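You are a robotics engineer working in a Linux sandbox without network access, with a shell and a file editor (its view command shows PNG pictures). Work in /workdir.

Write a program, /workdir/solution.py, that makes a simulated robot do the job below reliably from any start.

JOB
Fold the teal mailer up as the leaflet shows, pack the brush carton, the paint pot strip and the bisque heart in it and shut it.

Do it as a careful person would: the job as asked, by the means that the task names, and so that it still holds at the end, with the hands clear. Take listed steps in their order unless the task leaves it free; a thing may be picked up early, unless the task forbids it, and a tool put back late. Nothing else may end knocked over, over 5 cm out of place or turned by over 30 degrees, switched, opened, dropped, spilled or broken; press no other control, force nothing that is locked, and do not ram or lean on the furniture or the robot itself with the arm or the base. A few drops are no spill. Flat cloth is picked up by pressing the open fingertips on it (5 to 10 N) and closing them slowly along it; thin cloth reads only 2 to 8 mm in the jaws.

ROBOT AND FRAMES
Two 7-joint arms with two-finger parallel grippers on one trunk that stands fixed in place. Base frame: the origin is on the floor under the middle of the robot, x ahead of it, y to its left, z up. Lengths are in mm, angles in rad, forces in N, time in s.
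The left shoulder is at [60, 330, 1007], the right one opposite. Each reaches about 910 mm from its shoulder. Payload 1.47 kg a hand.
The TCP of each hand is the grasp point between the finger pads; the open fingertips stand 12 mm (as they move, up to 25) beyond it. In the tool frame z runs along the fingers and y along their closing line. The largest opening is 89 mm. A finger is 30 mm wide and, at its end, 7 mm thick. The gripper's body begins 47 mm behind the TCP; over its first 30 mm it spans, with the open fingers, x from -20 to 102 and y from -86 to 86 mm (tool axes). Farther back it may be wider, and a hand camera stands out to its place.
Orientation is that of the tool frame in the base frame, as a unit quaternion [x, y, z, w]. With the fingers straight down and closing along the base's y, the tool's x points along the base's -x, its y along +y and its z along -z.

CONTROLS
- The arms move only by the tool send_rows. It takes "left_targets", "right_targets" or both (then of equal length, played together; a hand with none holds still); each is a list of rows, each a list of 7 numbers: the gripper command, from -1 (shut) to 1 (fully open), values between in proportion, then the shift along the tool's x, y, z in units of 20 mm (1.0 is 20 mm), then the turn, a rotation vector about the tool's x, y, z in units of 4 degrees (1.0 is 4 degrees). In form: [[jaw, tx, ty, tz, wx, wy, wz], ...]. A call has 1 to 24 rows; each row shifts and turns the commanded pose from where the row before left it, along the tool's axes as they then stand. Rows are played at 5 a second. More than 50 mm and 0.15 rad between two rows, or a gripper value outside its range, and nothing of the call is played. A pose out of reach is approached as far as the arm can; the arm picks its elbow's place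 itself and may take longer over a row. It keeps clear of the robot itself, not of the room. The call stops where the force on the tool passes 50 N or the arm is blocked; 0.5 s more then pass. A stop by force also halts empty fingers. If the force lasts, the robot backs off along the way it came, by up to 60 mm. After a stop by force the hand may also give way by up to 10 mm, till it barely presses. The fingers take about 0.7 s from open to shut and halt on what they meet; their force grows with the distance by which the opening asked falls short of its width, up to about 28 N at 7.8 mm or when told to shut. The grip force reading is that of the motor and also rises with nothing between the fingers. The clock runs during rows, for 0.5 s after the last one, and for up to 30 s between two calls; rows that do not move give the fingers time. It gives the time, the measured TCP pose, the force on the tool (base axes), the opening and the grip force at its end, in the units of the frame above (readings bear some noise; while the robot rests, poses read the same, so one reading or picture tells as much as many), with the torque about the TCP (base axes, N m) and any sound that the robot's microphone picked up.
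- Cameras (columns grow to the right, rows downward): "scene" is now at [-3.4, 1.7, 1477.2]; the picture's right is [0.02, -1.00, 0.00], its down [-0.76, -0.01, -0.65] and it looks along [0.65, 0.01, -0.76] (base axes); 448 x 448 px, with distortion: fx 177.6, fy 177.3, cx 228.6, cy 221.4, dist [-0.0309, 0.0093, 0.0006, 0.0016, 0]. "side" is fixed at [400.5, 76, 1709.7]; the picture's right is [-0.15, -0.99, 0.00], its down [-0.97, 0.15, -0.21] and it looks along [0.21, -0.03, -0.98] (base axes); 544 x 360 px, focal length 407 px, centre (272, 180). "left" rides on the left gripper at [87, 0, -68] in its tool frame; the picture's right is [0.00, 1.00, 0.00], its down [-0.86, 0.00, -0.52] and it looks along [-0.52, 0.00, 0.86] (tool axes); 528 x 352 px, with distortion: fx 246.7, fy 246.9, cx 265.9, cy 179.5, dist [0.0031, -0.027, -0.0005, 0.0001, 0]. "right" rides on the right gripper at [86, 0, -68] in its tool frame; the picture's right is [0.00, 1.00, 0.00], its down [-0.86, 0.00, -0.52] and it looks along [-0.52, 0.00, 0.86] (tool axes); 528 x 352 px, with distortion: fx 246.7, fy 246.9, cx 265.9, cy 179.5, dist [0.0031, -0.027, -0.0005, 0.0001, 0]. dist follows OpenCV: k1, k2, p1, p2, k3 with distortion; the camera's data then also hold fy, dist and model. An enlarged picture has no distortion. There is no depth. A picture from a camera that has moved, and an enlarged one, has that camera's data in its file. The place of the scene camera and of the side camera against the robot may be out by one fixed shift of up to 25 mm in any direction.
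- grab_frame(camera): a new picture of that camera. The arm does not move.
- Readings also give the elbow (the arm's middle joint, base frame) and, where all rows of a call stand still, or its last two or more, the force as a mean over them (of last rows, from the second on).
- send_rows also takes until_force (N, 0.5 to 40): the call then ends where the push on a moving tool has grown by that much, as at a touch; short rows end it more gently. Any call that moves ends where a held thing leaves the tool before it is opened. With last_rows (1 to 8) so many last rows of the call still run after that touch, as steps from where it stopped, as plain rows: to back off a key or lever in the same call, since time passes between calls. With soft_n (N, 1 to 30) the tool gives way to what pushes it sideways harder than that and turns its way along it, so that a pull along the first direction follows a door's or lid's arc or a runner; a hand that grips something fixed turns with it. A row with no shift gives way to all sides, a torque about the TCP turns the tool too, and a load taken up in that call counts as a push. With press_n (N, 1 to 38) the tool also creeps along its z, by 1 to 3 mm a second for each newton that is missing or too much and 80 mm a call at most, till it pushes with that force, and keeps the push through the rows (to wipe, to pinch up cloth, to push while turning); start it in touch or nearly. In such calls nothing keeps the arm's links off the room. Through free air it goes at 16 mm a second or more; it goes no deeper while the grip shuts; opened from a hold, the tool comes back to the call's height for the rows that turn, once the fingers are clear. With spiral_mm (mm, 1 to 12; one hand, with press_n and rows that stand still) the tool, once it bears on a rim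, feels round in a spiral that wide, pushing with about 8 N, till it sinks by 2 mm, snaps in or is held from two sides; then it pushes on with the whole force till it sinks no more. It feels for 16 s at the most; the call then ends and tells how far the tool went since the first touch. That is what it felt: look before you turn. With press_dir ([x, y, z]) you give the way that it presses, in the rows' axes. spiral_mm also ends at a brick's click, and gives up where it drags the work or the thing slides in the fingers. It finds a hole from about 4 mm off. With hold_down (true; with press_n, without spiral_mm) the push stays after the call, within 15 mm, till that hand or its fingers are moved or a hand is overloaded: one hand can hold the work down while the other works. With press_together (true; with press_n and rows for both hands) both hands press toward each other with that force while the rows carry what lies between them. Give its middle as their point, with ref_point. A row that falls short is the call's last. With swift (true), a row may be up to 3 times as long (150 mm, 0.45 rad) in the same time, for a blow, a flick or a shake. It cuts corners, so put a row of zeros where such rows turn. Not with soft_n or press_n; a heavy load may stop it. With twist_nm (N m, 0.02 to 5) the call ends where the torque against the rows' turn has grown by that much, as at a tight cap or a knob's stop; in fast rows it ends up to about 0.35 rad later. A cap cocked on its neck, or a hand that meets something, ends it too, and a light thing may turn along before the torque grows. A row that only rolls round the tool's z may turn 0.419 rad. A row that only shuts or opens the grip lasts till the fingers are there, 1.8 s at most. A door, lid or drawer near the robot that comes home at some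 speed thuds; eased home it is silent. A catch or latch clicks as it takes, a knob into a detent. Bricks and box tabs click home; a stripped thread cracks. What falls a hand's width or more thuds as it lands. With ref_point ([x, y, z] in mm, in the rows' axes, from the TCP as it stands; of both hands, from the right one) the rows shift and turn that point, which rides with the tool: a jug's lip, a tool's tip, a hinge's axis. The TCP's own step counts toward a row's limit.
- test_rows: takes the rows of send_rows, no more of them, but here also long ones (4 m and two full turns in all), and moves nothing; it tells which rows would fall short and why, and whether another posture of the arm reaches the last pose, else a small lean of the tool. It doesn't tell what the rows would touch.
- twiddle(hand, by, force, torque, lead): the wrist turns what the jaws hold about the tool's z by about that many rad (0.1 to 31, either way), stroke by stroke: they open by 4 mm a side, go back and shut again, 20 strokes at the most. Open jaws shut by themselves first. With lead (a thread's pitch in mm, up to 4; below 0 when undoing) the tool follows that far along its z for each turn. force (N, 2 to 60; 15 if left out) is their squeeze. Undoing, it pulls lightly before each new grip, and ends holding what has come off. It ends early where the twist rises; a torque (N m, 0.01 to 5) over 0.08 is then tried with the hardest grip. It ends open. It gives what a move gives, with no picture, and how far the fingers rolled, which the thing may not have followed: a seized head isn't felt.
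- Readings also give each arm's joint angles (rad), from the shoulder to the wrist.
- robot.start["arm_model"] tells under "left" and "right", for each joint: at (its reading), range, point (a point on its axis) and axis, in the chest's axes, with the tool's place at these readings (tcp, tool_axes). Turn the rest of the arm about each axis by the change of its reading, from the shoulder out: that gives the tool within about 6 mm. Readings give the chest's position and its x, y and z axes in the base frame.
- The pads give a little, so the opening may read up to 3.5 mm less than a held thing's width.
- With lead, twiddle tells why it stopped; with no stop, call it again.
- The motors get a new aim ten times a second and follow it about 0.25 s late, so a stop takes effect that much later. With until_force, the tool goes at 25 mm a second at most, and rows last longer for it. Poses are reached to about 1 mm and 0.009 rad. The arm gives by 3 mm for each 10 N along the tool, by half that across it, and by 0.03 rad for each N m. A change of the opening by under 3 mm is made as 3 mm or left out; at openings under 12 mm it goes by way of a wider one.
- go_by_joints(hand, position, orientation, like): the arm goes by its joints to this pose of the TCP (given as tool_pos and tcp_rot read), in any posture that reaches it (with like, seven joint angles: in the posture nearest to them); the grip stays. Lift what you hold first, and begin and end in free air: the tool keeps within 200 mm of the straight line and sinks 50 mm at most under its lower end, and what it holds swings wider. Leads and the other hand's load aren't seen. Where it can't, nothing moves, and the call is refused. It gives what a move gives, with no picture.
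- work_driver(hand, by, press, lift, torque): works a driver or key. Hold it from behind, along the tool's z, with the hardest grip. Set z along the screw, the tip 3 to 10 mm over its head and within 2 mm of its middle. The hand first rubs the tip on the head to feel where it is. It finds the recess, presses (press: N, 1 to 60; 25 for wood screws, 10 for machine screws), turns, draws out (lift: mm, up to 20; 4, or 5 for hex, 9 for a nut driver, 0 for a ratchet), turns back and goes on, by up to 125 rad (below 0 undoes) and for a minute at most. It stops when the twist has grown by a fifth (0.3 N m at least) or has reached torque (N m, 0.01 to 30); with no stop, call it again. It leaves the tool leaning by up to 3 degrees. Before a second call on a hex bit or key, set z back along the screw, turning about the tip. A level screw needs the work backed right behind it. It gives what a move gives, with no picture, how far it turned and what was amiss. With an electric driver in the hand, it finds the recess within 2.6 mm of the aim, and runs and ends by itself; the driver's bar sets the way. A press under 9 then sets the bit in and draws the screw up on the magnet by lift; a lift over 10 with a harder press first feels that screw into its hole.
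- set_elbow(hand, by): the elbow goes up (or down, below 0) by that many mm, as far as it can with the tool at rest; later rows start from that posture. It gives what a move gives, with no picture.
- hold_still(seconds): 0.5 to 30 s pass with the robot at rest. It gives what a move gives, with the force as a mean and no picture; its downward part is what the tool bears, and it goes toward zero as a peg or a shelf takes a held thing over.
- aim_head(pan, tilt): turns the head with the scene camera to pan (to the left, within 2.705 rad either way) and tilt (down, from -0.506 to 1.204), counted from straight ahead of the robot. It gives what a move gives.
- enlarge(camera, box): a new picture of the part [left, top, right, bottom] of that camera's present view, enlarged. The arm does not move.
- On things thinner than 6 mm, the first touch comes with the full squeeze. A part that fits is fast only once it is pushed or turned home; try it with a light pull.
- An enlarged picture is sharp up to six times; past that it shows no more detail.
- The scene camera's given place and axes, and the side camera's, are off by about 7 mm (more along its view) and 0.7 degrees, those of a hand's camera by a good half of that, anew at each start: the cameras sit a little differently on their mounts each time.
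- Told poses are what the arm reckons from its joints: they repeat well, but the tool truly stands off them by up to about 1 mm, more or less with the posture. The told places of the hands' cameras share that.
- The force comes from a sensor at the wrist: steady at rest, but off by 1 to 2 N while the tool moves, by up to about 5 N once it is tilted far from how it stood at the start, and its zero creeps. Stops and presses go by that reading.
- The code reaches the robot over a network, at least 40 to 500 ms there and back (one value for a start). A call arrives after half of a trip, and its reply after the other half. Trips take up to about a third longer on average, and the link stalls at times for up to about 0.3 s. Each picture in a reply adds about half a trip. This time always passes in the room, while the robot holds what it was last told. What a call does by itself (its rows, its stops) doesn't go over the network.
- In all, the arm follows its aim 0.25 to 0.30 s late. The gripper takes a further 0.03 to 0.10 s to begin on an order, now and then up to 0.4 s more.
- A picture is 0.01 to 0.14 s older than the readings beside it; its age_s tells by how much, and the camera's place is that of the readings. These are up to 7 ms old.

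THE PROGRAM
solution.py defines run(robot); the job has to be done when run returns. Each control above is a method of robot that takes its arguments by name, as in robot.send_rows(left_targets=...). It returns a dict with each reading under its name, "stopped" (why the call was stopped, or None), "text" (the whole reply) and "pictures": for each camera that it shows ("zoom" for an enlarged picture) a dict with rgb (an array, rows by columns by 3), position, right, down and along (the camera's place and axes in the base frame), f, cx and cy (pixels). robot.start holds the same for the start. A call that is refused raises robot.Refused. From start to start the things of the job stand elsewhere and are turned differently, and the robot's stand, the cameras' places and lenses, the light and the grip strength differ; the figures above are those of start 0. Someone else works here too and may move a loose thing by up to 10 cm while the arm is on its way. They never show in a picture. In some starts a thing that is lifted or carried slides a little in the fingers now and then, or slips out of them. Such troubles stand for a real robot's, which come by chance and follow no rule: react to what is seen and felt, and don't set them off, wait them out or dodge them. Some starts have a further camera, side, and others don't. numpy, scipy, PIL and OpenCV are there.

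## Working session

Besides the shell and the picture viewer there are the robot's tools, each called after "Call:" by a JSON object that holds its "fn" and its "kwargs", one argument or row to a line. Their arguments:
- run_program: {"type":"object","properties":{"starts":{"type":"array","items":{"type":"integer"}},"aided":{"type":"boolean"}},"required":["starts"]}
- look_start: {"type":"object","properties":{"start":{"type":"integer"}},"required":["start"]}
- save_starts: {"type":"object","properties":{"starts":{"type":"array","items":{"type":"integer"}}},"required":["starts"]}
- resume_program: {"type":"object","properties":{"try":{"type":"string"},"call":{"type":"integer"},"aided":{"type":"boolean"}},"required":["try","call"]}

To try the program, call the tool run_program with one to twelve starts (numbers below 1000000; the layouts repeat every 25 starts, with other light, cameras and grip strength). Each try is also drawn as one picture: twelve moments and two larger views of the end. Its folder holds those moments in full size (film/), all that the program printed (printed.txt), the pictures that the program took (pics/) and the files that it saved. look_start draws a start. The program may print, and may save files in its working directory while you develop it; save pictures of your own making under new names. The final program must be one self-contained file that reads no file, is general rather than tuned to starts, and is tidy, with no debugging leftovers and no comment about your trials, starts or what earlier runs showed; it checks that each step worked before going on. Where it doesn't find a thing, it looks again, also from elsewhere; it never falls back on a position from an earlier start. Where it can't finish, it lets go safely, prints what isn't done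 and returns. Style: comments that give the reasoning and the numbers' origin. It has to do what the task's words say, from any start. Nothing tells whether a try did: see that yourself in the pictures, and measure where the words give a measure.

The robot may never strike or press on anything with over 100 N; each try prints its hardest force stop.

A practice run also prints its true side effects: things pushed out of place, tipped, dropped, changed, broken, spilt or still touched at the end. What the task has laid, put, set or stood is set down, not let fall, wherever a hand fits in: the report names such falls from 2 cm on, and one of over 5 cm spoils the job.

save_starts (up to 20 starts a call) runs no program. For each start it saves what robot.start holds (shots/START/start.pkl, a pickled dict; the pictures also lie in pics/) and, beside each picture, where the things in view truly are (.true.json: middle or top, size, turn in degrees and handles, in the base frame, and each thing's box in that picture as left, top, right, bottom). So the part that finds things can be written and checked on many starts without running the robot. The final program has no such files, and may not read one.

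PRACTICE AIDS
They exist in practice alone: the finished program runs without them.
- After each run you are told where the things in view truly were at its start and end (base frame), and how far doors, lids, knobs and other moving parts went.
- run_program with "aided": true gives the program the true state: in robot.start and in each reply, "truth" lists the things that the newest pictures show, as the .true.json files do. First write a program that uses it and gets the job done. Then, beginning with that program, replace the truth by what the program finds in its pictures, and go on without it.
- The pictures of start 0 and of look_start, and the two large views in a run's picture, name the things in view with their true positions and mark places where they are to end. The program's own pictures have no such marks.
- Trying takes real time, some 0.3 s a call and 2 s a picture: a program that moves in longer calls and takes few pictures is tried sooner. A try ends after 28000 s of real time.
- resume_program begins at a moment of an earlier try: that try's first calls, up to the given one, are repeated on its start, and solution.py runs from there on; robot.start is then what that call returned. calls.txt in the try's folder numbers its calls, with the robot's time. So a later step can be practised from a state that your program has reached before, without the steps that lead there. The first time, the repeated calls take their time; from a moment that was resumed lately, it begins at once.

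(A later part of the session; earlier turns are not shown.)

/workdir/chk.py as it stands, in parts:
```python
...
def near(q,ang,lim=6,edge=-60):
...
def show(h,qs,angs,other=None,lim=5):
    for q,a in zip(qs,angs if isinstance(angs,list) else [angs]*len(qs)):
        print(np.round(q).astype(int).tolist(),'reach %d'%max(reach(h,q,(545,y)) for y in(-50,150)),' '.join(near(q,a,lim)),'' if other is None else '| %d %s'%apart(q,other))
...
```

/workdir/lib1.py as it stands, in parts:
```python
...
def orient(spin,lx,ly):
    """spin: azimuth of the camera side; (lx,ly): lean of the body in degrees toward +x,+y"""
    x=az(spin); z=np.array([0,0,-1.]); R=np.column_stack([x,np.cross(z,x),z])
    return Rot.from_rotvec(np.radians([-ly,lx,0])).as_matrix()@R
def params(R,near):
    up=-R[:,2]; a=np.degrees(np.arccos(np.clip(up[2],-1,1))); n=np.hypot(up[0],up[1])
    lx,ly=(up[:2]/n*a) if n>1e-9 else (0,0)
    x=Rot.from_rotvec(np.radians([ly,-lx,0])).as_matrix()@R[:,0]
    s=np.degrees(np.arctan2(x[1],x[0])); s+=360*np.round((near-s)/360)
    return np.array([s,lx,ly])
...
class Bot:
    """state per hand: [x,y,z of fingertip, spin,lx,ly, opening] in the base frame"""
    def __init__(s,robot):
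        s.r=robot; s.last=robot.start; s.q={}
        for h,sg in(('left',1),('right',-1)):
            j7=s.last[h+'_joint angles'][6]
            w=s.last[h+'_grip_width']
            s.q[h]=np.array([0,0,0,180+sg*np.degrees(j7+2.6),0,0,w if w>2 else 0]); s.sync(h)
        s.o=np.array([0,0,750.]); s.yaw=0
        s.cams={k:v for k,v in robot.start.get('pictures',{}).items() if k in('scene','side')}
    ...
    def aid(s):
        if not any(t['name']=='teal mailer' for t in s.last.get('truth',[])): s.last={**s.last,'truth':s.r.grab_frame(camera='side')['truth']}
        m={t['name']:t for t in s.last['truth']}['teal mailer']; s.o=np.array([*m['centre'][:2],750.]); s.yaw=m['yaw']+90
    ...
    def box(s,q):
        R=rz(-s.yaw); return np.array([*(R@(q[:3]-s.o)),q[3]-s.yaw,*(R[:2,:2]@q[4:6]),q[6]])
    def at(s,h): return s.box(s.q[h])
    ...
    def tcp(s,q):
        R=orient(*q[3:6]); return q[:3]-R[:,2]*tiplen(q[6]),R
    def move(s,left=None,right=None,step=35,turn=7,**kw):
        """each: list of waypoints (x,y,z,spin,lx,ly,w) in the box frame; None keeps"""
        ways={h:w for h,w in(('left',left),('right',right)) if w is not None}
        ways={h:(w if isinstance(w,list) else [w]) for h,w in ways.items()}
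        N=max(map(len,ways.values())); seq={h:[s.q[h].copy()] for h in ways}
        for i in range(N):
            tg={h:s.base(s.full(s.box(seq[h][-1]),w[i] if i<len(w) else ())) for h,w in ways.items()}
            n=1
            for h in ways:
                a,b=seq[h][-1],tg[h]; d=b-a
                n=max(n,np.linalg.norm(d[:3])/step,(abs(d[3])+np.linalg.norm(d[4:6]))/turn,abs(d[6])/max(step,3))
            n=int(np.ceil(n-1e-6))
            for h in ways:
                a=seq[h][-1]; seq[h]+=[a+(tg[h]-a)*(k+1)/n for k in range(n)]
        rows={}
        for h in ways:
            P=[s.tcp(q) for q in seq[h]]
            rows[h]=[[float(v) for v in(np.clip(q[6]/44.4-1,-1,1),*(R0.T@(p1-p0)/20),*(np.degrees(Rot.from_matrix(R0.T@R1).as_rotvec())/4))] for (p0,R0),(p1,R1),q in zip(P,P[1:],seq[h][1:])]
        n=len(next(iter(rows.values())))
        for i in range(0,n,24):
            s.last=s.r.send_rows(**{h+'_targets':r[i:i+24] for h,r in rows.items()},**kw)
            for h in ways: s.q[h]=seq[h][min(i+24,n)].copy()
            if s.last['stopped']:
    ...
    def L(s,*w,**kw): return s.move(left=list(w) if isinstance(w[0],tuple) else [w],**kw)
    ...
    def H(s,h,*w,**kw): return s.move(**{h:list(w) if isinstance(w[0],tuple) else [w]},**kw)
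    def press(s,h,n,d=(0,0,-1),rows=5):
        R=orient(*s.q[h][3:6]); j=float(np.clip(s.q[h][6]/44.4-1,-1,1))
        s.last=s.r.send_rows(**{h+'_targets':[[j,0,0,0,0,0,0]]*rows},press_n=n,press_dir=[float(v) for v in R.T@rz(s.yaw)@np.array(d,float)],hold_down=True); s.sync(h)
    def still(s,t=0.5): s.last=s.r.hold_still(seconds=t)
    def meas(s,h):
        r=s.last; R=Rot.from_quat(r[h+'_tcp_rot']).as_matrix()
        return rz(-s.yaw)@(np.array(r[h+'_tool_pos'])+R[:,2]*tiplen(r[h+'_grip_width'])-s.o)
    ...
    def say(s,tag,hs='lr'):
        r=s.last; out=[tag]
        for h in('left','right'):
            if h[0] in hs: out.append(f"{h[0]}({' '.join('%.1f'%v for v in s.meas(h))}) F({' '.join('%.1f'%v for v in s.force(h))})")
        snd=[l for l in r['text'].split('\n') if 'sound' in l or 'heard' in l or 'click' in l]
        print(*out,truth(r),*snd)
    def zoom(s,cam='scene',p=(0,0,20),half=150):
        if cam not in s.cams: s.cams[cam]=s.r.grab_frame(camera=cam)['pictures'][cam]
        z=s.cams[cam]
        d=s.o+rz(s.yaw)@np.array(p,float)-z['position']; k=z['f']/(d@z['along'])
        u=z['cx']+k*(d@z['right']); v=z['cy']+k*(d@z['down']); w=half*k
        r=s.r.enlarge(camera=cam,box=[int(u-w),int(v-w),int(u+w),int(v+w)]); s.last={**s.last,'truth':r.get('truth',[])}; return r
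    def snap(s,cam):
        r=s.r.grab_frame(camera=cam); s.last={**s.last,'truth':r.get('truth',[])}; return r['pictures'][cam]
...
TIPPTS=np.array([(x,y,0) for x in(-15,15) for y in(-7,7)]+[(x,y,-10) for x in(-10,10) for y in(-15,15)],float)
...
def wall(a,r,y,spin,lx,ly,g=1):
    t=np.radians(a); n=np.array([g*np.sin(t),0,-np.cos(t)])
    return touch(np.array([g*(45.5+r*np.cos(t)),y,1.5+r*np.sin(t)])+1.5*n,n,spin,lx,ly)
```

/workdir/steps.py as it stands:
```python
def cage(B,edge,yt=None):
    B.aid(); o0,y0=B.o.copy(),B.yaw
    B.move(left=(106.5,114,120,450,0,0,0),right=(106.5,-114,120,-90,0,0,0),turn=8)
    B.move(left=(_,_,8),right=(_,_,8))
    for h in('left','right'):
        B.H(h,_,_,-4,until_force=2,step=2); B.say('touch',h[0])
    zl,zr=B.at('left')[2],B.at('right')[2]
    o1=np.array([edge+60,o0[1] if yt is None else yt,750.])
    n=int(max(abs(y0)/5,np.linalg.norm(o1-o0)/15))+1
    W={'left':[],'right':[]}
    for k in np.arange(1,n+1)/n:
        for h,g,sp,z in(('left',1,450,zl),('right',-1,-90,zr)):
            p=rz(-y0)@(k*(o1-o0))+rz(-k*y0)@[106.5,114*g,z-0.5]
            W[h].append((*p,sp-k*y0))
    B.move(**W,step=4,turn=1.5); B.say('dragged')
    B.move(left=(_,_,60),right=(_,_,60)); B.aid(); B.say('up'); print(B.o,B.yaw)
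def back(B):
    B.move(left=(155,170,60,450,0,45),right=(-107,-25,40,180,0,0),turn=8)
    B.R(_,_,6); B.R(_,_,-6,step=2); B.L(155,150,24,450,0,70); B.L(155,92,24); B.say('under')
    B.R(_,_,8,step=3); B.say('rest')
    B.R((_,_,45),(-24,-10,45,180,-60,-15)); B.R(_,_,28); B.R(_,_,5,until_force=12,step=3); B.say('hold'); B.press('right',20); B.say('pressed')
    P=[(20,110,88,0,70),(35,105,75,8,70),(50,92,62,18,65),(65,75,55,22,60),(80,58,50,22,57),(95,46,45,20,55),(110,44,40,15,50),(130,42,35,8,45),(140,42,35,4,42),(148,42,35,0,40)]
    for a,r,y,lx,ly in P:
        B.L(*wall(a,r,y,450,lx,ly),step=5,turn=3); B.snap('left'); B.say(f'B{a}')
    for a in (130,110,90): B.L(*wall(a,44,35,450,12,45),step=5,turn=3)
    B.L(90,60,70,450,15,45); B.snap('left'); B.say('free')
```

Call:
{"fn": "run_program", "kwargs": {
  "starts": [12],
  "aided": true
}}

```text
start 12: the program ran to its end; ended at 44 s after 19 calls; force stops 2, the hardest at 50 N; side effects: kit box is still touched; picture: runs/019_start12/film.png
truly, at the start (base frame, mm): teal mailer middle [577.0, 56.0, 751.0], turned -93.0 degrees; brush carton middle [738.0, -177.0, 758.0], turned 134.0 degrees; teal mailer inside top [581.0, 56.0, 753.0], turned -93.0 degrees; paint pot strip middle [717.0, 236.0, 758.0], turned -71.0 degrees; bisque heart middle [645.0, -281.0, 758.0], turned 4.0 degrees; teal mailer left front ear middle [511.0, 159.0, 751.0], turned to -0.0 degrees (shut 90.0, open 0.0); teal mailer front wall middle [504.0, 60.0, 751.0], turned to 0.0 degrees (shut 90.0, open 0.0); teal mailer right front ear middle [499.0, -39.0, 751.0], turned to -0.0 degrees (shut 90.0, open 0.0); teal mailer right inner wall middle [568.0, -119.0, 751.0], turned to -0.0 degrees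 (shut 90.0, open 0.0); teal mailer left outer wall middle [584.0, 168.0, 751.0], turned to -0.0 degrees (shut 90.0, open 0.0); teal mailer left wall top middle [585.0, 200.0, 751.0], turned to -0.0 degrees (shut 90.0, open 0.0); teal mailer right wall top middle [569.0, -88.0, 751.0], turned to -0.0 degrees (shut 90.0, open 0.0); teal mailer left inner wall middle [587.0, 231.0, 751.0], turned to -0.0 degrees (shut 90.0, open 0.0); teal mailer right outer wall middle [571.0, -56.0, 751.0], turned to -0.0 degrees (shut 90.0, open 0.0); drying fan plug middle [515.0, -422.0, 865.0], turned 0.0 degrees; teal mailer left back ear middle [655.0, 151.0, 751.0], turned to 0.0 degrees (shut 90.0, open 0.0)
truly, at the end (base frame, mm): teal mailer middle [489.0, 49.0, 751.0], turned -95.0 degrees; brush carton middle [738.0, -177.0, 758.0], turned 134.0 degrees; teal mailer inside top [493.0, 49.0, 753.0], turned -95.0 degrees; paint pot strip middle [717.0, 236.0, 758.0], turned -71.0 degrees; bisque heart middle [645.0, -281.0, 758.0], turned 4.0 degrees; teal mailer front wall middle [415.0, 55.0, 751.0], turned to 0.0 degrees (shut 90.0, open 0.0); teal mailer left lid wing middle [642.0, 129.0, 752.0], turned to -0.0 degrees (shut 90.0, open 0.0); teal mailer right front ear middle [408.0, -44.0, 752.0], turned to 0.1 degrees (shut 90.0, open 0.0); teal mailer left back ear middle [569.0, 142.0, 752.0], turned to 0.0 degrees (shut 90.0, open 0.0); teal mailer right outer wall middle [479.0, -63.0, 752.0], turned to 0.1 degrees (shut 90.0, open 0.0); teal mailer left front ear middle [425.0, 154.0, 752.0], turned to 0.1 degrees (shut 90.0, open 0.0); teal mailer back wall middle [563.0, 43.0, 752.0], turned to 0.0 degrees (shut 90.0, open 0.0); teal mailer left outer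 wall middle [498.0, 161.0, 751.0], turned to 0.0 degrees (shut 90.0, open 0.0); teal mailer right wall top middle [476.0, -94.0, 752.0], turned to 0.0 degrees (shut 90.0, open 0.0); teal mailer right back ear middle [552.0, -56.0, 752.0], turned to 0.0 degrees (shut 90.0, open 0.0); teal mailer lid middle [635.0, 36.0, 752.0], turned to -0.0 degrees (shut 90.0, open 0.0)
truly, parts that move: teal mailer left front ear turns from 90 (shut) to 0 (open) degrees: -0 at the start, -0 to 0.1 on the way, 0.1 at the end; teal mailer front wall turns from 90 (shut) to 0 (open) degrees: 0 at the start, -3 to 0 on the way, 0 at the end; teal mailer right front ear turns from 90 (shut) to 0 (open) degrees: -0 at the start, -0 to 0.1 on the way, 0.1 at the end; teal mailer right inner wall turns from 90 (shut) to 0 (open) degrees: -0 at the start, -0 to -0 on the way, -0 at the end; teal mailer left outer wall turns from 90 (shut) to 0 (open) degrees: -0 at the start, -0.2 to -0 on the way, 0 at the end; teal mailer left wall top turns from 90 (shut) to 0 (open) degrees: -0 at the start, -0 to -0 on the way, -0 at the end; teal mailer right wall top turns from 90 (shut) to 0 (open) degrees: -0 at the start, -0 to -0 on the way, 0 at the end; teal mailer left inner wall turns from 90 (shut) to 0 (open) degrees: -0 at the start, -0 to -0 on the way, -0 at the end
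touch l(106.3 114.1 -0.2) F(-0.1 0.1 0.6) M[577, 56, 751] -3 t0 
touch r(106.7 -114.5 0.4) F(-0.3 0.5 0.2) M[577, 56, 751] -3 t0 
dragged l(13.8 114.8 -0.1) F(1.7 -0.1 2.5) r(24.1 -113.2 0.2) F(0.2 0.5 -0.1) M[492, 56, 752] -1 t0 
up l(102.3 115.3 59.5) F(0.2 0.2 -0.2) r(107.0 -112.4 59.5) F(-0.2 0.2 -0.1) M[491, 56, 752] -1 t0 
[491.  56. 750.] -1.0
STOP stopped in row 4 (left hand): the force on the tool passed its limit at 50 N (the readings are from after the stop); the commanded pose is now the measured one
STOP stopped in row 2 (left hand): the force on the tool passed its limit at 50 N (the readings are from after the stop); the commanded pose is now the measured one
under l(158.3 113.7 33.5) F(0.2 0.1 -0.4) r(-107.3 -24.4 -5.5) F(-0.3 0.6 0.9) M[486, 49, 764] -5 t12 F=-3
rest l(158.7 112.8 34.4) F(0.1 -0.1 0.1) r(-107.3 -24.0 8.7) F(0.1 0.7 -0.4) M[488, 49, 752] -5 t0 F=-1
hold l(158.7 112.8 34.4) F(0.0 -0.1 0.1) r(-23.9 -9.2 16.1) F(-0.5 -0.2 2.0) M[489, 49, 751] -5 t0 
pressed l(158.4 112.7 34.6) F(0.2 -0.1 -0.1) r(-23.9 -9.1 15.4) F(-5.1 -2.3 16.4) M[489, 49, 751] -5 t0 
SHORT left 33.9 [0.033, 0.831, -0.159, 1.569, 1.278, 1.307, 0.768] [310.9, 330.1, 1166.0] []
```

```bash
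cd /workdir
python3 - <<'E'
s=open('lib1.py').read()
s=s.replace("        rows={}\n","""        for h in ways:
            for q in seq[h]:
                p,R=s.tcp(q); k=59+27*np.sin(np.pi/2*q[6]/89)
                P=np.array([(x,y,z) for x,a,z in((102,17,-53),(130,17,-80),(130,17,-126),(8,k,-54),(-8,k,-54),(37,56,-90),(-37,56,-90),(26,54,-58),(-26,54,-58)) for y in(-a,a)])@R.T+p
                if ((P[:,2]<753)&(P[:,0]>s.edge-3)).any(): print('GUARD',h,s.box(q).round()); raise SystemExit
        rows={}
""").replace("s.o=np.array([0,0,750.]); s.yaw=0","s.o=np.array([0,0,750.]); s.yaw=0; s.edge=430")
open('lib1.py','w').write(s)
E
cat > t1.py <<'E'
from chk import *; from lib1 import wall
show('left',[(155,92,24,270,0,70,0)],{'B':20})
P=[(20,110,88,280,0,70),(28,108,84,310,5,65),(38,105,78,340,12,55),(50,100,70,360,20,45),(65,85,58,360,25,38),(80,65,48,360,23,33)]
hold=(-24,-10,16,180,-60,-15,0)
for a,r,y,sp,lx,ly in P:
    q=(*wall(a,r,y,sp,lx,ly),0); print(a,end=' '); show('left',[q],{'B':a,'lw':25 if a<60 else 10},hold,18)
E
python3 t1.py
```

```text
[155, 92, 24, 270, 0, 70, 0] reach 601 pad-lw:-1 back-lw:-1 
20 [156, 88, 20, 280, 0, 70, 0] reach 601 pad-LID:11 pad-lw:7 pad-table:5 back-lw:9 back-table:12 link-lw:13 body-table:16 | 188 back-pad
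28 [151, 84, 34, 310, 5, 65, 0] reach 606 pad-LID:11 pad-lw:10 back-LID:14 back-lw:6 link-lw:9 body-table:17 | 179 pad-pad
38 [142, 78, 49, 340, 12, 55, 0] reach 614 pad-LID:10 pad-lw:9 back-LID:8 back-lw:1 link-lw:4 | 167 pad-pad
50 [123, 70, 67, 360, 20, 45, 0] reach 627 pad-LID:-1 pad-lw:-1 back-LID:-1 back-lw:-1 link-T:17 link-lw:7 | 153 pad-pad
65 [97, 58, 71, 360, 25, 38, 0] reach 633 pad-LID:0 pad-lw:2 back-LID:2 back-T:13 back-lw:2 link-LID:7 link-T:5 link-lw:4 body-T:3 | 128 pad-pad
80 [73, 48, 63, 360, 23, 33, 0] reach 610 pad-B:7 pad-LID:0 pad-lw:7 back-B:12 back-LID:7 back-lw:9 link-LID:11 link-lw:13 body-LID:11 body-T:9 body-lw:15 | 100 pad-pad
```

```bash
cd /workdir; python3 - <<'E'
s=open('steps.py').read(); s=s[:s.index('def back')]
s+='''def back(B):
    B.move(left=(155,170,70,270,0,45),right=(-107,-25,40,180,0,0),turn=8)
    B.R(_,_,6); B.R(_,_,-7,step=2); B.L(155,150,23,270,0,70); B.L(155,90,23); B.say('under')
    B.R(_,_,8,step=3); B.say('rest')
    B.R((_,_,45),(-24,-10,45,180,-60,-15)); B.R(_,_,28); B.R(_,_,5,until_force=12,step=3); B.say('hold'); B.press('right',20); B.say('pressed')
    P=[(28,108,84,305,5,65),(38,105,78,340,12,55),(50,100,70,360,20,45),(65,85,58,360,25,38),(80,65,48,360,23,33),(95,48,40,360,20,30),(110,44,35,360,12,25),(130,42,30,360,5,20),(140,42,30,360,0,20),(148,42,30,360,0,20)]
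    for a,*w in P:
        B.L(*wall(a,*w),step=5,turn=5); B.snap('left'); B.say(f'B{a}')
    for a in (130,110,90): B.L(*wall(a,44,30,360,12,25),step=5,turn=3)
    B.L(90,60,70,360,15,30); B.snap('left'); B.say('free')
'''
open('steps.py','w').write(s)
E
cat lib1.py steps.py > solution.py; cat >> solution.py <<'E'
def run(robot):
    B=Bot(robot); cage(B,430); back(B)
    B.zoom('scene',(50,0,20),220); B.snap('left'); B.snap('right')
E
```

```text
(no output)
```

Call:
{"fn": "run_program", "kwargs": {
  "starts": [12],
  "aided": true
}}

```text
start 12: the program ran to its end; ended at 67 s after 46 calls; force stops 0; side effects: kit box is still touched; picture: runs/020_start12/film.png
truly, at the start (base frame, mm): teal mailer middle [577.0, 56.0, 751.0], turned -93.0 degrees; brush carton middle [738.0, -177.0, 758.0], turned 134.0 degrees; teal mailer inside top [581.0, 56.0, 753.0], turned -93.0 degrees; paint pot strip middle [717.0, 236.0, 758.0], turned -71.0 degrees; bisque heart middle [645.0, -281.0, 758.0], turned 4.0 degrees; teal mailer left front ear middle [511.0, 159.0, 751.0], turned to -0.0 degrees (shut 90.0, open 0.0); teal mailer front wall middle [504.0, 60.0, 751.0], turned to 0.0 degrees (shut 90.0, open 0.0); teal mailer right front ear middle [499.0, -39.0, 751.0], turned to -0.0 degrees (shut 90.0, open 0.0); teal mailer right inner wall middle [568.0, -119.0, 751.0], turned to -0.0 degrees (shut 90.0, open 0.0); teal mailer left outer wall middle [584.0, 168.0, 751.0], turned to -0.0 degrees (shut 90.0, open 0.0); teal mailer left wall top middle [585.0, 200.0, 751.0], turned to -0.0 degrees (shut 90.0, open 0.0); teal mailer right wall top middle [569.0, -88.0, 751.0], turned to -0.0 degrees (shut 90.0, open 0.0); teal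 mailer left inner wall middle [587.0, 231.0, 751.0], turned to -0.0 degrees (shut 90.0, open 0.0); teal mailer right outer wall middle [571.0, -56.0, 751.0], turned to -0.0 degrees (shut 90.0, open 0.0); drying fan plug middle [515.0, -422.0, 865.0], turned 0.0 degrees; teal mailer left back ear middle [655.0, 151.0, 751.0], turned to 0.0 degrees (shut 90.0, open 0.0)
truly, at the end (base frame, mm): teal mailer middle [498.0, 60.0, 751.0], turned -96.0 degrees; brush carton middle [738.0, -177.0, 758.0], turned 134.0 degrees; teal mailer inside top [502.0, 59.0, 753.0], turned -96.0 degrees; paint pot strip middle [717.0, 236.0, 758.0], turned -71.0 degrees; bisque heart middle [645.0, -281.0, 758.0], turned 4.0 degrees; teal mailer front wall middle [424.0, 67.0, 752.0], turned to 1.2 degrees (shut 90.0, open 0.0); teal mailer right front ear middle [415.0, -32.0, 752.0], turned to 1.2 degrees (shut 90.0, open 0.0); teal mailer left lid wing middle [652.0, 132.0, 766.0], turned to 40.4 degrees (shut 90.0, open 0.0); teal mailer left back ear middle [580.0, 151.0, 752.0], turned to -0.0 degrees (shut 90.0, open 0.0); teal mailer right outer wall middle [486.0, -52.0, 752.0], turned to 0.9 degrees (shut 90.0, open 0.0); teal mailer back wall middle [571.0, 52.0, 752.0], turned to 1.0 degrees (shut 90.0, open 0.0); teal mailer left front ear middle [436.0, 166.0, 752.0], turned to 0.1 degrees (shut 90.0, open 0.0); teal mailer lid middle [643.0, 44.0, 753.0], turned to -0.2 degrees (shut 90.0, open 0.0); teal mailer left outer wall middle [509.0, 171.0, 752.0], turned to 0.8 degrees (shut 90.0, open 0.0); teal mailer right wall top middle [483.0, -83.0, 752.0], turned to -0.0 degrees (shut 90.0, open 0.0); teal mailer left wall top middle [512.0, 203.0, 752.0], turned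 to -0.0 degrees (shut 90.0, open 0.0)
truly, parts that move: teal mailer left front ear turns from 90 (shut) to 0 (open) degrees: -0 at the start, -0 to 0.1 on the way, 0.1 at the end; teal mailer front wall turns from 90 (shut) to 0 (open) degrees: 0 at the start, -2 to 6.2 on the way, 1.2 at the end; teal mailer right front ear turns from 90 (shut) to 0 (open) degrees: -0 at the start, -0 to 1.3 on the way, 1.2 at the end; teal mailer right inner wall turns from 90 (shut) to 0 (open) degrees: -0 at the start, -0 to -0 on the way, -0 at the end; teal mailer left outer wall turns from 90 (shut) to 0 (open) degrees: -0 at the start, -0 to 0.8 on the way, 0.8 at the end; teal mailer left wall top turns from 90 (shut) to 0 (open) degrees: -0 at the start, -0 to -0 on the way, -0 at the end; teal mailer right wall top turns from 90 (shut) to 0 (open) degrees: -0 at the start, -0 to -0 on the way, -0 at the end; teal mailer left inner wall turns from 90 (shut) to 0 (open) degrees: -0 at the start, -0 to -0 on the way, -0 at the end
touch l(106.0 114.2 -0.2) F(0.3 0.3 0.7) M[577, 56, 751] -3 t0 
touch r(106.6 -114.5 0.4) F(0.3 0.3 -0.2) M[577, 56, 751] -3 t0 
dragged l(15.9 114.4 2.6) F(2.6 -0.1 5.6) r(25.0 -113.1 0.6) F(0.2 0.3 -0.4) M[497, 62, 752] -3 t0 
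up l(94.8 113.1 59.7) F(0.3 0.0 0.1) r(106.0 -114.6 60.3) F(-0.3 0.1 0.1) M[496, 62, 752] -3 t0 
[496.  62. 750.] -3.0
under l(154.8 89.5 22.5) F(0.1 -0.1 -0.1) r(-107.7 -25.2 -7.2) F(-1.0 0.6 1.0) M[492, 62, 773] -3 t18 F=-2
rest l(155.0 90.0 22.7) F(0.1 -0.1 -0.3) r(-107.3 -25.1 7.2) F(0.1 0.5 -0.2) M[494, 62, 766] -3 t11 F=-1 rfe=1 lw=1
hold l(154.8 90.1 22.5) F(1.0 0.4 -0.9) r(-23.5 -9.8 18.6) F(-1.1 -0.5 4.1) M[494, 61, 758] -4 t7 F=4 B=6 LID=4 rfe=1 ro=1 lw=9
pressed l(154.3 89.6 22.2) F(0.1 0.0 -1.7) r(-23.1 -9.8 15.9) F(-2.8 -2.0 15.0) M[495, 61, 753] -4 t2 F=2 B=11 LID=5 rfe=1 ro=1 lw=19
B28 l(150.3 84.5 32.0) F(1.0 1.6 -2.1) r(-22.3 -9.7 16.3) F(-1.0 -2.2 18.8) M[496, 61, 754] -5 t3 F=4 B=13 LID=6 rfe=1 ro=1 lw=23
B38 l(140.8 78.5 47.0) F(-0.0 2.6 -2.7) r(-20.8 -10.5 17.1) F(0.7 -3.0 20.4) M[498, 59, 756] -6 t6 F=6 B=15 LID=6 rfe=1 lo=1 ro=1 lw=40
B50 l(123.1 69.7 65.5) F(0.0 -0.3 0.2) r(-20.9 -10.4 15.6) F(1.2 -2.8 19.7) M[498, 59, 751] -6 t0 F=1 B=1 rfe=1 lo=1 ro=1 lw=40
B65 l(96.2 57.5 70.7) F(0.4 -0.1 0.1) r(-21.0 -10.3 15.6) F(1.8 -2.2 19.2) M[498, 59, 751] -6 t0 F=1 B=1 rfe=1 lo=1 ro=1 lw=40
B80 l(72.2 47.6 61.6) F(0.3 0.0 0.1) r(-21.0 -10.3 15.6) F(1.7 -2.1 19.4) M[498, 59, 751] -6 t0 F=1 B=1 rfe=1 lo=1 ro=1 lw=40
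B95 l(56.5 39.2 49.8) F(0.2 -0.2 0.0) r(-21.0 -10.2 15.6) F(1.5 -2.5 19.5) M[498, 59, 751] -6 t0 F=1 B=1 rfe=1 lo=1 ro=1 lw=40
B110 l(44.1 34.3 47.1) F(0.3 -0.1 0.1) r(-21.0 -10.2 15.6) F(1.7 -2.0 19.4) M[498, 60, 751] -6 t0 F=1 B=1 rfe=1 lo=1 ro=1 lw=40
B130 l(29.5 29.9 42.0) F(0.5 0.1 0.1) r(-21.0 -10.2 15.6) F(1.6 -2.3 19.4) M[498, 60, 751] -6 t0 F=1 B=1 rfe=1 lo=1 ro=1 lw=40
B140 l(22.6 30.2 38.9) F(0.4 -0.1 -0.2) r(-21.0 -10.1 15.6) F(1.9 -1.9 19.2) M[498, 60, 751] -6 t0 F=1 B=1 rfe=1 lo=1 ro=1 lw=40
B148 l(16.6 30.2 33.2) F(0.5 -0.1 0.1) r(-21.1 -10.1 15.6) F(1.4 -2.2 19.5) M[498, 60, 751] -6 t0 F=1 B=1 rfe=1 lo=1 ro=1
free l(91.3 60.8 70.6) F(0.2 0.1 -0.2) r(-21.1 -10.0 15.6) F(1.2 -2.1 19.3) M[498, 60, 751] -6 t0 F=1 B=1 rfe=1 lo=1 ro=1 lw=40
```

```bash
cd /workdir
cat > t1.py <<'E'
from chk import *; from lib1 import wall
P=[(15,110,55,270,5,72),(30,105,50,285,12,69),(45,92,48,320,18,58),(60,78,45,350,22,46),(78,60,42,360,22,35),(95,48,38,360,20,30),(148,42,30,360,0,20)]
hold=(-15,-10,16,180,-63,-15,0)
for a,r,y,sp,lx,ly in P:
    q=(*wall(a,r,y,sp,lx,ly),0); print(a,end=' '); show('left',[q],{'B':a+(5 if a<50 else 0),'lw':15},hold,8)
print(near(hold,{'B':148},8))
E
python3 t1.py
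```

```text
15 [156, 55, 12, 270, 5, 72, 0] reach 616 pad-LID:4 pad-lw:4 pad-table:-2 back-LID:6 back-lw:-1 back-table:5 link-lw:-1 | 166 back-pad
30 [147, 50, 36, 285, 12, 69, 0] reach 625 back-LID:6 back-lw:1 link-lw:-1 body-lw:8 | 156 back-pad
45 [125, 48, 52, 320, 18, 58, 0] reach 618 back-LID:6 back-lw:3 link-lw:-1 body-lw:4 | 133 pad-pad
60 [100, 45, 60, 350, 22, 46, 0] reach 616 pad-LID:-1 pad-lw:-1 back-LID:-1 back-lw:-1 link-LID:-1 link-T:-1 link-lw:-1 body-T:-1 body-lw:6 | 113 pad-pad
78 [74, 42, 57, 360, 22, 35, 0] reach 605 pad-B:1 pad-LID:-0 pad-lw:7 back-B:8 back-LID:7 body-LID:5 body-T:4 body-lw:8 | 89 pad-pad
95 [57, 38, 51, 360, 20, 30, 0] reach 590 pad-B:0 pad-LID:2 back-B:7 | 71 pad-pad
148 [16, 30, 33, 360, 0, 20, 0] reach 488 pad-B:0 pad-LID:3 back-B:8 | 31 pad-back
['pad-floor:-1', 'pad-B:4', 'pad-LID:3', 'pad-table:1', 'back-floor:5', 'back-LID:6', 'link-LID:7', 'body-LID:-0', 'body-T:-1', 'body-rw:6']
```

```bash
cd /workdir; python3 - <<'E'
s=open('steps.py').read().replace('z-0.5]','z+0.3]').replace('step=4,turn=1.5','step=3,turn=1.2'); s=s[:s.index('def back')]
s+='''def back(B):
    B.move(left=(155,170,70,270,0,45),right=(-107,-25,40,180,0,0),turn=8)
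    B.R(_,_,6); B.R(_,_,-7,step=2); B.L(155,150,23,270,0,71); B.L(155,82,23); B.say('under')
    B.R(_,_,8,step=3); B.say('rest')
    B.R((_,_,45),(-15,-10,45,180,-63,-15)); B.R(_,_,30); B.R(_,_,5,until_force=15,step=3); B.say('hold'); B.press('right',28); B.say('pressed')
    B.L(153,55,24,270,5,72,step=8); B.still(); B.say('deep')
    P=[(30,105,50,285,12,69),(45,92,48,320,20,56),(60,78,45,345,25,46),(78,60,42,360,23,35),(95,48,38,360,20,30),(110,44,35,360,12,25),(130,42,30,360,5,20),(140,42,30,360,0,20),(148,42,30,360,0,20)]
    for a,*w in P:
        B.L(*wall(a,*w),step=7,turn=6); B.still(); B.snap('left'); B.say(f'B{a}')
    for a in (130,110,90): B.L(*wall(a,44,30,360,12,25),step=5,turn=3)
    B.L(90,60,70,360,15,30); B.snap('left'); B.say('free')
'''
open('steps.py','w').write(s)
E
cat lib1.py steps.py > solution.py; cat >> solution.py <<'E'
def run(robot):
    B=Bot(robot); cage(B,430); back(B)
    B.zoom('scene',(50,0,20),220); B.snap('left'); B.snap('right')
E
```

```text
(no output)
```

Call:
{"fn": "run_program", "kwargs": {
  "starts": [12],
  "aided": true
}}

```text
start 12: the program ran to its end; ended at 79 s after 56 calls; force stops 0; side effects: kit box is still touched; picture: runs/021_start12/film.png
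truly, at the start (base frame, mm): teal mailer middle [577.0, 56.0, 751.0], turned -93.0 degrees; brush carton middle [738.0, -177.0, 758.0], turned 134.0 degrees; teal mailer inside top [581.0, 56.0, 753.0], turned -93.0 degrees; paint pot strip middle [717.0, 236.0, 758.0], turned -71.0 degrees; bisque heart middle [645.0, -281.0, 758.0], turned 4.0 degrees; teal mailer left front ear middle [511.0, 159.0, 751.0], turned to -0.0 degrees (shut 90.0, open 0.0); teal mailer front wall middle [504.0, 60.0, 751.0], turned to 0.0 degrees (shut 90.0, open 0.0); teal mailer right front ear middle [499.0, -39.0, 751.0], turned to -0.0 degrees (shut 90.0, open 0.0); teal mailer right inner wall middle [568.0, -119.0, 751.0], turned to -0.0 degrees (shut 90.0, open 0.0); teal mailer left outer wall middle [584.0, 168.0, 751.0], turned to -0.0 degrees (shut 90.0, open 0.0); teal mailer left wall top middle [585.0, 200.0, 751.0], turned to -0.0 degrees (shut 90.0, open 0.0); teal mailer right wall top middle [569.0, -88.0, 751.0], turned to -0.0 degrees (shut 90.0, open 0.0); teal mailer left inner wall middle [587.0, 231.0, 751.0], turned to -0.0 degrees (shut 90.0, open 0.0); teal mailer right outer wall middle [571.0, -56.0, 751.0], turned to -0.0 degrees (shut 90.0, open 0.0); drying fan plug middle [515.0, -422.0, 865.0], turned 0.0 degrees; teal mailer left back ear middle [655.0, 151.0, 751.0], turned to 0.0 degrees (shut 90.0, open 0.0)
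truly, at the end (base frame, mm): teal mailer middle [499.0, 56.0, 751.0], turned -100.0 degrees; brush carton middle [738.0, -177.0, 758.0], turned 134.0 degrees; teal mailer inside top [503.0, 55.0, 753.0], turned -100.0 degrees; paint pot strip middle [717.0, 236.0, 758.0], turned -71.0 degrees; bisque heart middle [645.0, -281.0, 758.0], turned 4.0 degrees; teal mailer left lid wing middle [569.0, 136.0, 852.0], turned to 20.3 degrees (shut 90.0, open 0.0); teal mailer front wall middle [426.0, 69.0, 752.0], turned to 1.2 degrees (shut 90.0, open 0.0); teal mailer left back ear middle [566.0, 145.0, 778.0], turned to -3.4 degrees (shut 90.0, open 0.0); teal mailer back wall middle [548.0, 47.0, 780.0], turned to 80.2 degrees (shut 90.0, open 0.0); teal mailer lid middle [561.0, 45.0, 851.0], turned to -0.1 degrees (shut 90.0, open 0.0); teal mailer right front ear middle [410.0, -29.0, 753.0], turned to 1.4 degrees (shut 90.0, open 0.0); teal mailer right outer wall middle [479.0, -54.0, 752.0], turned to 0.1 degrees (shut 90.0, open 0.0); teal mailer tuck flap middle [572.0, 43.0, 919.0], turned to -0.0 degrees (shut 90.0, open 0.0); teal mailer right back ear middle [532.0, -51.0, 778.0], turned to -3.4 degrees (shut 90.0, open 0.0); teal mailer left front ear middle [445.0, 166.0, 752.0], turned to 0.0 degrees (shut 90.0, open 0.0); teal mailer left outer wall middle [518.0, 166.0, 752.0], turned to 0.2 degrees (shut 90.0, open 0.0)
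truly, parts that move: teal mailer left front ear turns from 90 (shut) to 0 (open) degrees: -0 at the start, -0 to -0 on the way, 0 at the end; teal mailer front wall turns from 90 (shut) to 0 (open) degrees: 0 at the start, -2 to 2.9 on the way, 1.2 at the end; teal mailer right front ear turns from 90 (shut) to 0 (open) degrees: -0 at the start, -0 to 1.4 on the way, 1.4 at the end; teal mailer right inner wall turns from 90 (shut) to 0 (open) degrees: -0 at the start, -0 to -0 on the way, -0 at the end; teal mailer left outer wall turns from 90 (shut) to 0 (open) degrees: -0 at the start, -0 to 0.5 on the way, 0.2 at the end; teal mailer left wall top turns from 90 (shut) to 0 (open) degrees: -0 at the start, -0 to -0 on the way, -0 at the end; teal mailer right wall top turns from 90 (shut) to 0 (open) degrees: -0 at the start, -0 to -0 on the way, -0 at the end; teal mailer left inner wall turns from 90 (shut) to 0 (open) degrees: -0 at the start, -0 to -0 on the way, -0 at the end
touch l(106.0 114.2 -0.2) F(0.3 0.3 0.7) M[577, 56, 751] -3 t0 
touch r(106.6 -114.5 0.4) F(0.3 0.3 -0.2) M[577, 56, 751] -3 t0 
dragged l(14.7 114.8 2.9) F(2.0 -0.1 4.3) r(24.6 -112.8 0.7) F(0.1 0.4 -0.8) M[497, 62, 752] -3 t0 
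up l(93.0 112.9 59.4) F(0.1 0.3 -0.1) r(104.6 -114.3 60.4) F(0.8 -0.1 0.1) M[497, 62, 752] -3 t0 
[497.  62. 750.] -3.0
under l(155.9 82.9 23.7) F(-0.0 0.7 -0.2) r(-106.7 -24.0 -6.8) F(0.3 0.7 1.5) M[492, 62, 774] -3 t19 F=-2
rest l(155.5 81.8 22.8) F(0.4 -0.2 -0.2) r(-107.0 -24.4 7.4) F(0.4 0.2 -0.1) M[494, 62, 767] -3 t12 F=-1 rfe=1 lw=1
hold l(155.3 82.3 23.2) F(1.4 0.5 -0.9) r(-13.9 -10.2 18.0) F(-0.5 -0.1 4.6) M[494, 61, 754] -4 t3 F=3 B=10 LID=6 rfe=1 lw=16
pressed l(154.3 81.8 22.7) F(0.1 0.2 -2.3) r(-13.7 -10.3 15.9) F(-5.5 -2.6 21.1) M[495, 60, 751] -4 t0 F=1 B=15 LID=7 rfe=1 lw=18
deep l(153.2 56.9 24.0) F(1.3 2.7 -2.1) r(-11.8 -11.4 15.7) F(-3.6 -4.2 27.9) M[497, 59, 751] -6 t0 F=1 B=19 LID=8 rfe=1 lw=22
B30 l(147.0 51.2 35.7) F(0.2 2.4 -2.8) r(-11.0 -11.5 15.5) F(-2.1 -4.0 27.6) M[498, 58, 751] -7 t0 F=1 B=26 LID=7 rfe=1 lw=31
B45 l(126.9 51.3 51.3) F(2.0 5.7 -2.7) r(-8.9 -13.1 15.8) F(1.5 -4.5 26.4) M[500, 55, 751] -11 t0 F=1 B=43 LID=3 rfe=1 lo=0 lw=42
B60 l(100.5 44.6 59.6) F(2.4 -1.2 0.0) r(-9.1 -13.1 15.8) F(1.5 -4.4 26.4) M[500, 55, 751] -11 t0 F=1 B=66 LID=4 rfe=1 lo=0 lw=20
B78 l(75.1 43.5 57.0) F(3.2 0.8 0.4) r(-9.1 -13.0 15.8) F(1.3 -4.4 26.5) M[500, 55, 751] -11 t0 F=1 B=87 LID=2 rfe=1 lo=0 lw=20
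B95 l(58.2 38.8 51.6) F(2.7 0.9 1.4) r(-9.2 -13.0 15.7) F(1.9 -3.5 27.6) M[500, 55, 751] -11 t0 F=1 B=104 LID=1 rfe=1 lo=0 lw=20
B110 l(45.1 35.3 48.5) F(2.6 0.1 1.2) r(-9.3 -13.0 15.7) F(1.8 -3.5 27.6) M[500, 55, 751] -11 t0 F=1 B=118 LID=1 rfe=1 lo=0 lw=20
B130 l(29.2 30.0 43.1) F(2.5 0.6 1.4) r(-9.4 -12.9 15.7) F(1.7 -3.5 27.6) M[500, 55, 751] -11 t0 F=1 B=134 LID=1 rfe=1 lw=20
B140 l(25.5 30.7 40.9) F(7.3 1.2 1.7) r(-9.8 -13.0 16.0) F(0.8 -3.5 27.9) M[499, 55, 751] -10 t0 F=1 B=139 rfe=1 lbe=-8 rbe=-8 lw=20
SHORT left 8.3 [0.49, 0.328, -0.122, 2.149, 0.651, 0.637, -0.192] [189.9, 268.1, 1268.0] []
B148 l(22.4 31.3 38.3) F(9.7 1.6 4.4) r(-10.2 -12.9 16.0) F(-0.1 -3.7 27.9) M[499, 56, 751] -10 t0 F=1 B=142 LID=-5 rfe=1 lbe=-16 rbe=-16 lw=20
free l(90.7 58.7 69.2) F(0.3 -0.2 -0.1) r(-10.1 -12.5 15.7) F(-0.0 -3.2 28.1) M[499, 56, 751] -10 t0 F=1 B=80 rfe=1 lbe=-3 rbe=-3 lw=20
```

```bash
cd /workdir
cat >> lib1.py <<'E'
def swing(q,pt,axis,a,b=None):
    """state q carried about a hinge by a degrees, the hand itself turning by b"""
    f=lambda d:Rot.from_rotvec(np.radians(d)*np.array(axis,float)).as_matrix()
    return (*(np.array(pt)+f(a)@(np.array(q[:3])-pt)),*params(f(a if b is None else b)@orient(*q[3:6]),q[3]))
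E
cat > t1.py <<'E'
from chk import *; from lib1 import wall,swing
hold=(-15,-10,16,180,-63,-15,0); q0=(152,55,24,270,0,72)
for a in (0,20,45,70,95):
    q=(*swing(q0,(45.5,0,1.5),(0,-1,0),a,min(a,70)),0); print(a,end=' '); show('left',[q],{'B':a+20,'LID':4,'lw':18},hold,8)
print('back 2')
for a,*w in [(55,55,38,360,25,35),(75,50,38,360,23,33),(95,48,35,360,20,30),(115,46,30,360,12,25),(135,46,25,360,5,20),(155,46,25,360,0,20)]:
    q=(*wall(a,*w),0); print(a,end=' '); show('left',[q],{'B':max(a,66),'lw':10},hold,8)
print('front 1'); hold=(-5,45,14,180,-5,35,0)
for a,*w in [(-10,45,-30,180,-50,-10),(20,48,-30,180,-50,-10),(50,48,-30,180,-45,-12),(80,48,-30,180,-30,-15),(110,46,-30,180,-20,-20)]:
    q=(*wall(a,*w,g=-1),0); print(a,end=' '); show('right',[q],{'B':88,'F':max(a,0)},hold,8); print('    ',near(hold,{'B':88,'F':max(a,0),'lw':10},8))
print('front 2'); hold=(25,58,18,180,-10,45,0)
for a,*w in [(60,48,-20,180,-30,-20),(95,48,-20,180,-25,-20),(135,46,-20,180,-15,-20),(155,46,-20,180,-12,-20)]:
    q=(*wall(a,*w,g=-1),0); print(a,end=' '); show('right',[q],{'B':88,'F':max(a,0)},hold,8); print('    ',near(hold,{'B':88,'F':max(a,0),'lw':10},8))
E
python3 t1.py
```

```text
0 [152, 55, 24, 270, 0, 72, 0] reach 592 pad-LID:-1 pad-lw:-1 back-LID:-1 back-lw:-1 link-lw:-1 | 160 back-pad
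20 [138, 55, 59, 255, -8, 73, 0] reach 544 pad-LID:-1 pad-lw:-1 back-LID:-1 back-lw:-1 link-lw:-1 | 149 back-pad
45 [105, 55, 93, 237, -17, 75, 0] reach 481 pad-LID:-1 pad-lw:-1 back-LID:-1 back-lw:-1 link-lw:-1 | 130 back-pad
70 [61, 55, 109, 216, -25, 80, 0] reach 424 pad-LID:-1 pad-lw:-1 back-LID:-1 back-lw:-1 link-lw:-1 | 93 cam-body
95 [14, 55, 106, 216, -25, 80, 0] reach 381 pad-LID:-1 pad-lw:-1 back-LID:-1 back-lw:-1 link-lw:-1 | 85 cam-body
back 2
55 [91, 38, 36, 360, 25, 35, 0] reach 636 body-LID:1 body-T:-1 body-lw:4 | 97 pad-pad
75 [74, 38, 46, 360, 23, 33, 0] reach 614 pad-B:-0 pad-LID:0 back-B:7 back-LID:6 back-lw:8 link-LID:7 body-LID:1 body-T:1 body-lw:3 | 84 pad-pad
95 [57, 35, 51, 360, 20, 30, 0] reach 590 pad-B:0 pad-LID:2 back-B:7 | 70 pad-pad
115 [40, 30, 50, 360, 12, 25, 0] reach 550 pad-B:0 pad-LID:3 back-B:8 | 52 pad-pad
135 [22, 25, 43, 360, 5, 20, 0] reach 516 pad-B:-0 pad-LID:1 | 33 pad-pad
155 [8, 25, 30, 360, 0, 20, 0] reach 483 pad-B:1 pad-LID:0 back-B:8 back-LID:8 | 22 pad-back
front 1
-10 [-87, -30, -24, 180, -50, -10, 0] reach 406 pad-F:-1 back-F:-1 | 72 body-cam
     ['pad-floor:6']
20 [-96, -30, 3, 180, -50, -10, 0] reach 394 pad-F:-1 back-F:1 | 71 link-cam
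     ['pad-floor:6']
50 [-89, -30, 27, 180, -45, -12, 0] reach 389 pad-F:0 back-F:7 | 70 link-cam
     ['pad-floor:6']
80 [-69, -30, 46, 180, -30, -15, 0] reach 409 pad-F:0 back-F:8 | 75 body-body
     ['pad-floor:6']
110 [-43, -30, 50, 180, -20, -20, 0] reach 435 pad-F:-0 | 62 link-body
     ['pad-floor:6', 'pad-F:1', 'pad-lfe:4', 'back-F:1', 'back-lfe:2', 'link-F:1', 'link-lfe:2']
front 2
60 [-84, -20, 35, 180, -30, -20, 0] reach 397 pad-F:-0 back-F:6 | 104 link-cam
     ['pad-floor:8', 'pad-B:4', 'body-lw:3']
95 [-56, -20, 51, 180, -25, -20, 0] reach 422 pad-F:-0 | 92 pad-back
     ['pad-floor:8', 'pad-B:4', 'body-lw:3']
135 [-21, -20, 42, 180, -15, -20, 0] reach 471 pad-F:1 | 72 pad-back
     ['pad-floor:8', 'pad-B:4', 'body-lw:3']
155 [-7, -20, 27, 180, -12, -20, 0] reach 490 pad-F:1 back-F:7 | 65 back-back
     ['pad-floor:8', 'pad-F:2', 'pad-B:4', 'pad-lfe:5', 'back-F:6', 'body-lw:3']
```

```bash
cd /workdir; python3 - <<'E'
s=open('steps.py').read(); s=s[:s.index('def back')]
s+='''def hold(B,h,q,n=28):
    B.H(h,*q[:2],q[2]+12,*q[3:]); B.H(h,_,_,q[2]-12,until_force=15,step=3); B.press(h,n); B.say('hold',h[0])
def angle(B,h,g):
    P=TIPPTS[:4]@orient(*B.at(h)[3:6]).T+B.meas(h); x=g*P[:,0]-45.5; z=P[:,2]-1.5
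    return np.degrees(np.arctan2(z,x)+np.arcsin(1.5/np.hypot(x,z))).max()
def over(B,h,g,goal,w):
    a=goal
    for i in range(4):
        B.H(h,*wall(a,*w,g=g),step=3); B.snap(h); got=angle(B,h,g); B.say(f'cmd {a:.0f} got {got:.0f}',h[0])
        if got>goal-1.5: break
        a+=goal-got
def back1(B):
    B.move(left=(152,170,70,270,0,45),right=(-107,-25,40,180,0,0),turn=8)
    B.R(_,_,6); B.R(_,_,-8,step=2); B.L(152,150,24,270,0,72); q0=(152,55,24,270,0,72); B.L(*q0); B.say('under')
    B.R(_,_,8,step=3); B.say('rest')
    B.R((_,_,45),(-15,-10,50,180,-63,-15)); hold(B,'right',(-15,-10,22))
    sw=lambda a:swing(q0,(45.5,0,1.5),(0,-1,0),a,min(a,70))
    B.L(*[sw(a) for a in range(10,100,10)],step=12); B.snap('left'); B.say('B1')
    B.L(*[sw(a) for a in range(80,25,-10)],step=20); B.L((_,160),(100,160,70,300,10,45),(105,50,45,360,25,35)); B.snap('left'); B.say('free'); B.aid()
def back2(B,goal=152):
    B.L(*[wall(*w) for w in[(55,55,38,360,25,35),(75,50,38,360,23,33),(95,48,35,360,20,30),(115,46,30,360,12,25),(135,46,25,360,5,20)]],step=8); B.snap('left'); B.say('B135')
    over(B,'left',1,goal,(46,25,360,0,20))
    B.L(*[wall(a,46,30,360,l,25) for a,l in((135,5),(115,12),(95,20),(75,23))],step=10)
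    B.L((95,70,70,360,15,30),(90,160,90)); B.R((_,_,25),(-60,-20,50)); B.snap('left'); B.say('free'); B.aid()
def front1(B):
    B.L((60,200,100,270,0,30),(-5,170,100,180,-5,35),(-5,45,50)); hold(B,'left',(-5,45,12))
    B.R((-130,-30,30,180,-55,-10),(-130,-30,-28),wall(-10,47,-30,180,-55,-10,g=-1))
    B.R(*[wall(*w,g=-1) for w in[(5,48,-30,180,-55,-10),(20,48,-30,180,-52,-10),(50,48,-30,180,-45,-12),(75,48,-30,180,-35,-15),(100,48,-30,180,-28,-20)]],step=8); B.snap('right'); B.say('F1')
    B.R(*[wall(*w,g=-1) for w in[(75,48,-30,180,-35,-15),(45,48,-20,180,-45,-15),(30,48,-20,180,-45,-15)]],step=15); B.L(_,_,25); B.snap('right'); B.say('free'); B.aid()
def front2(B,goal=152):
    hold(B,'left',(24,58,12,180,-10,45))
    B.R(*[wall(*w,g=-1) for w in[(45,48,-20,180,-45,-15),(70,48,-20,180,-32,-20),(95,48,-20,180,-25,-20),(115,48,-20,180,-20,-20),(135,46,-20,180,-15,-20)]],step=8); B.snap('right'); B.say('F135')
    over(B,'right',-1,goal,(46,-20,180,-12,-20))
    B.R(*[wall(a,46,-20,180,l,-20,g=-1) for a,l in((135,-15),(115,-20),(95,-25),(75,-30))],step=10)
    B.R(-100,-40,90,180,-10,-10); B.L((_,_,25),(10,110,100,180,-5,30)); B.snap('right'); B.say('free'); B.aid()
'''
open('steps.py','w').write(s)
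E
cat lib1.py steps.py > solution.py; cat >> solution.py <<'E'
def run(robot):
    B=Bot(robot); cage(B,430); back1(B); back2(B); front1(B); front2(B)
    B.zoom('scene',(0,0,50),200); B.snap('left'); B.snap('right')
E
```

```text
(no output)
```

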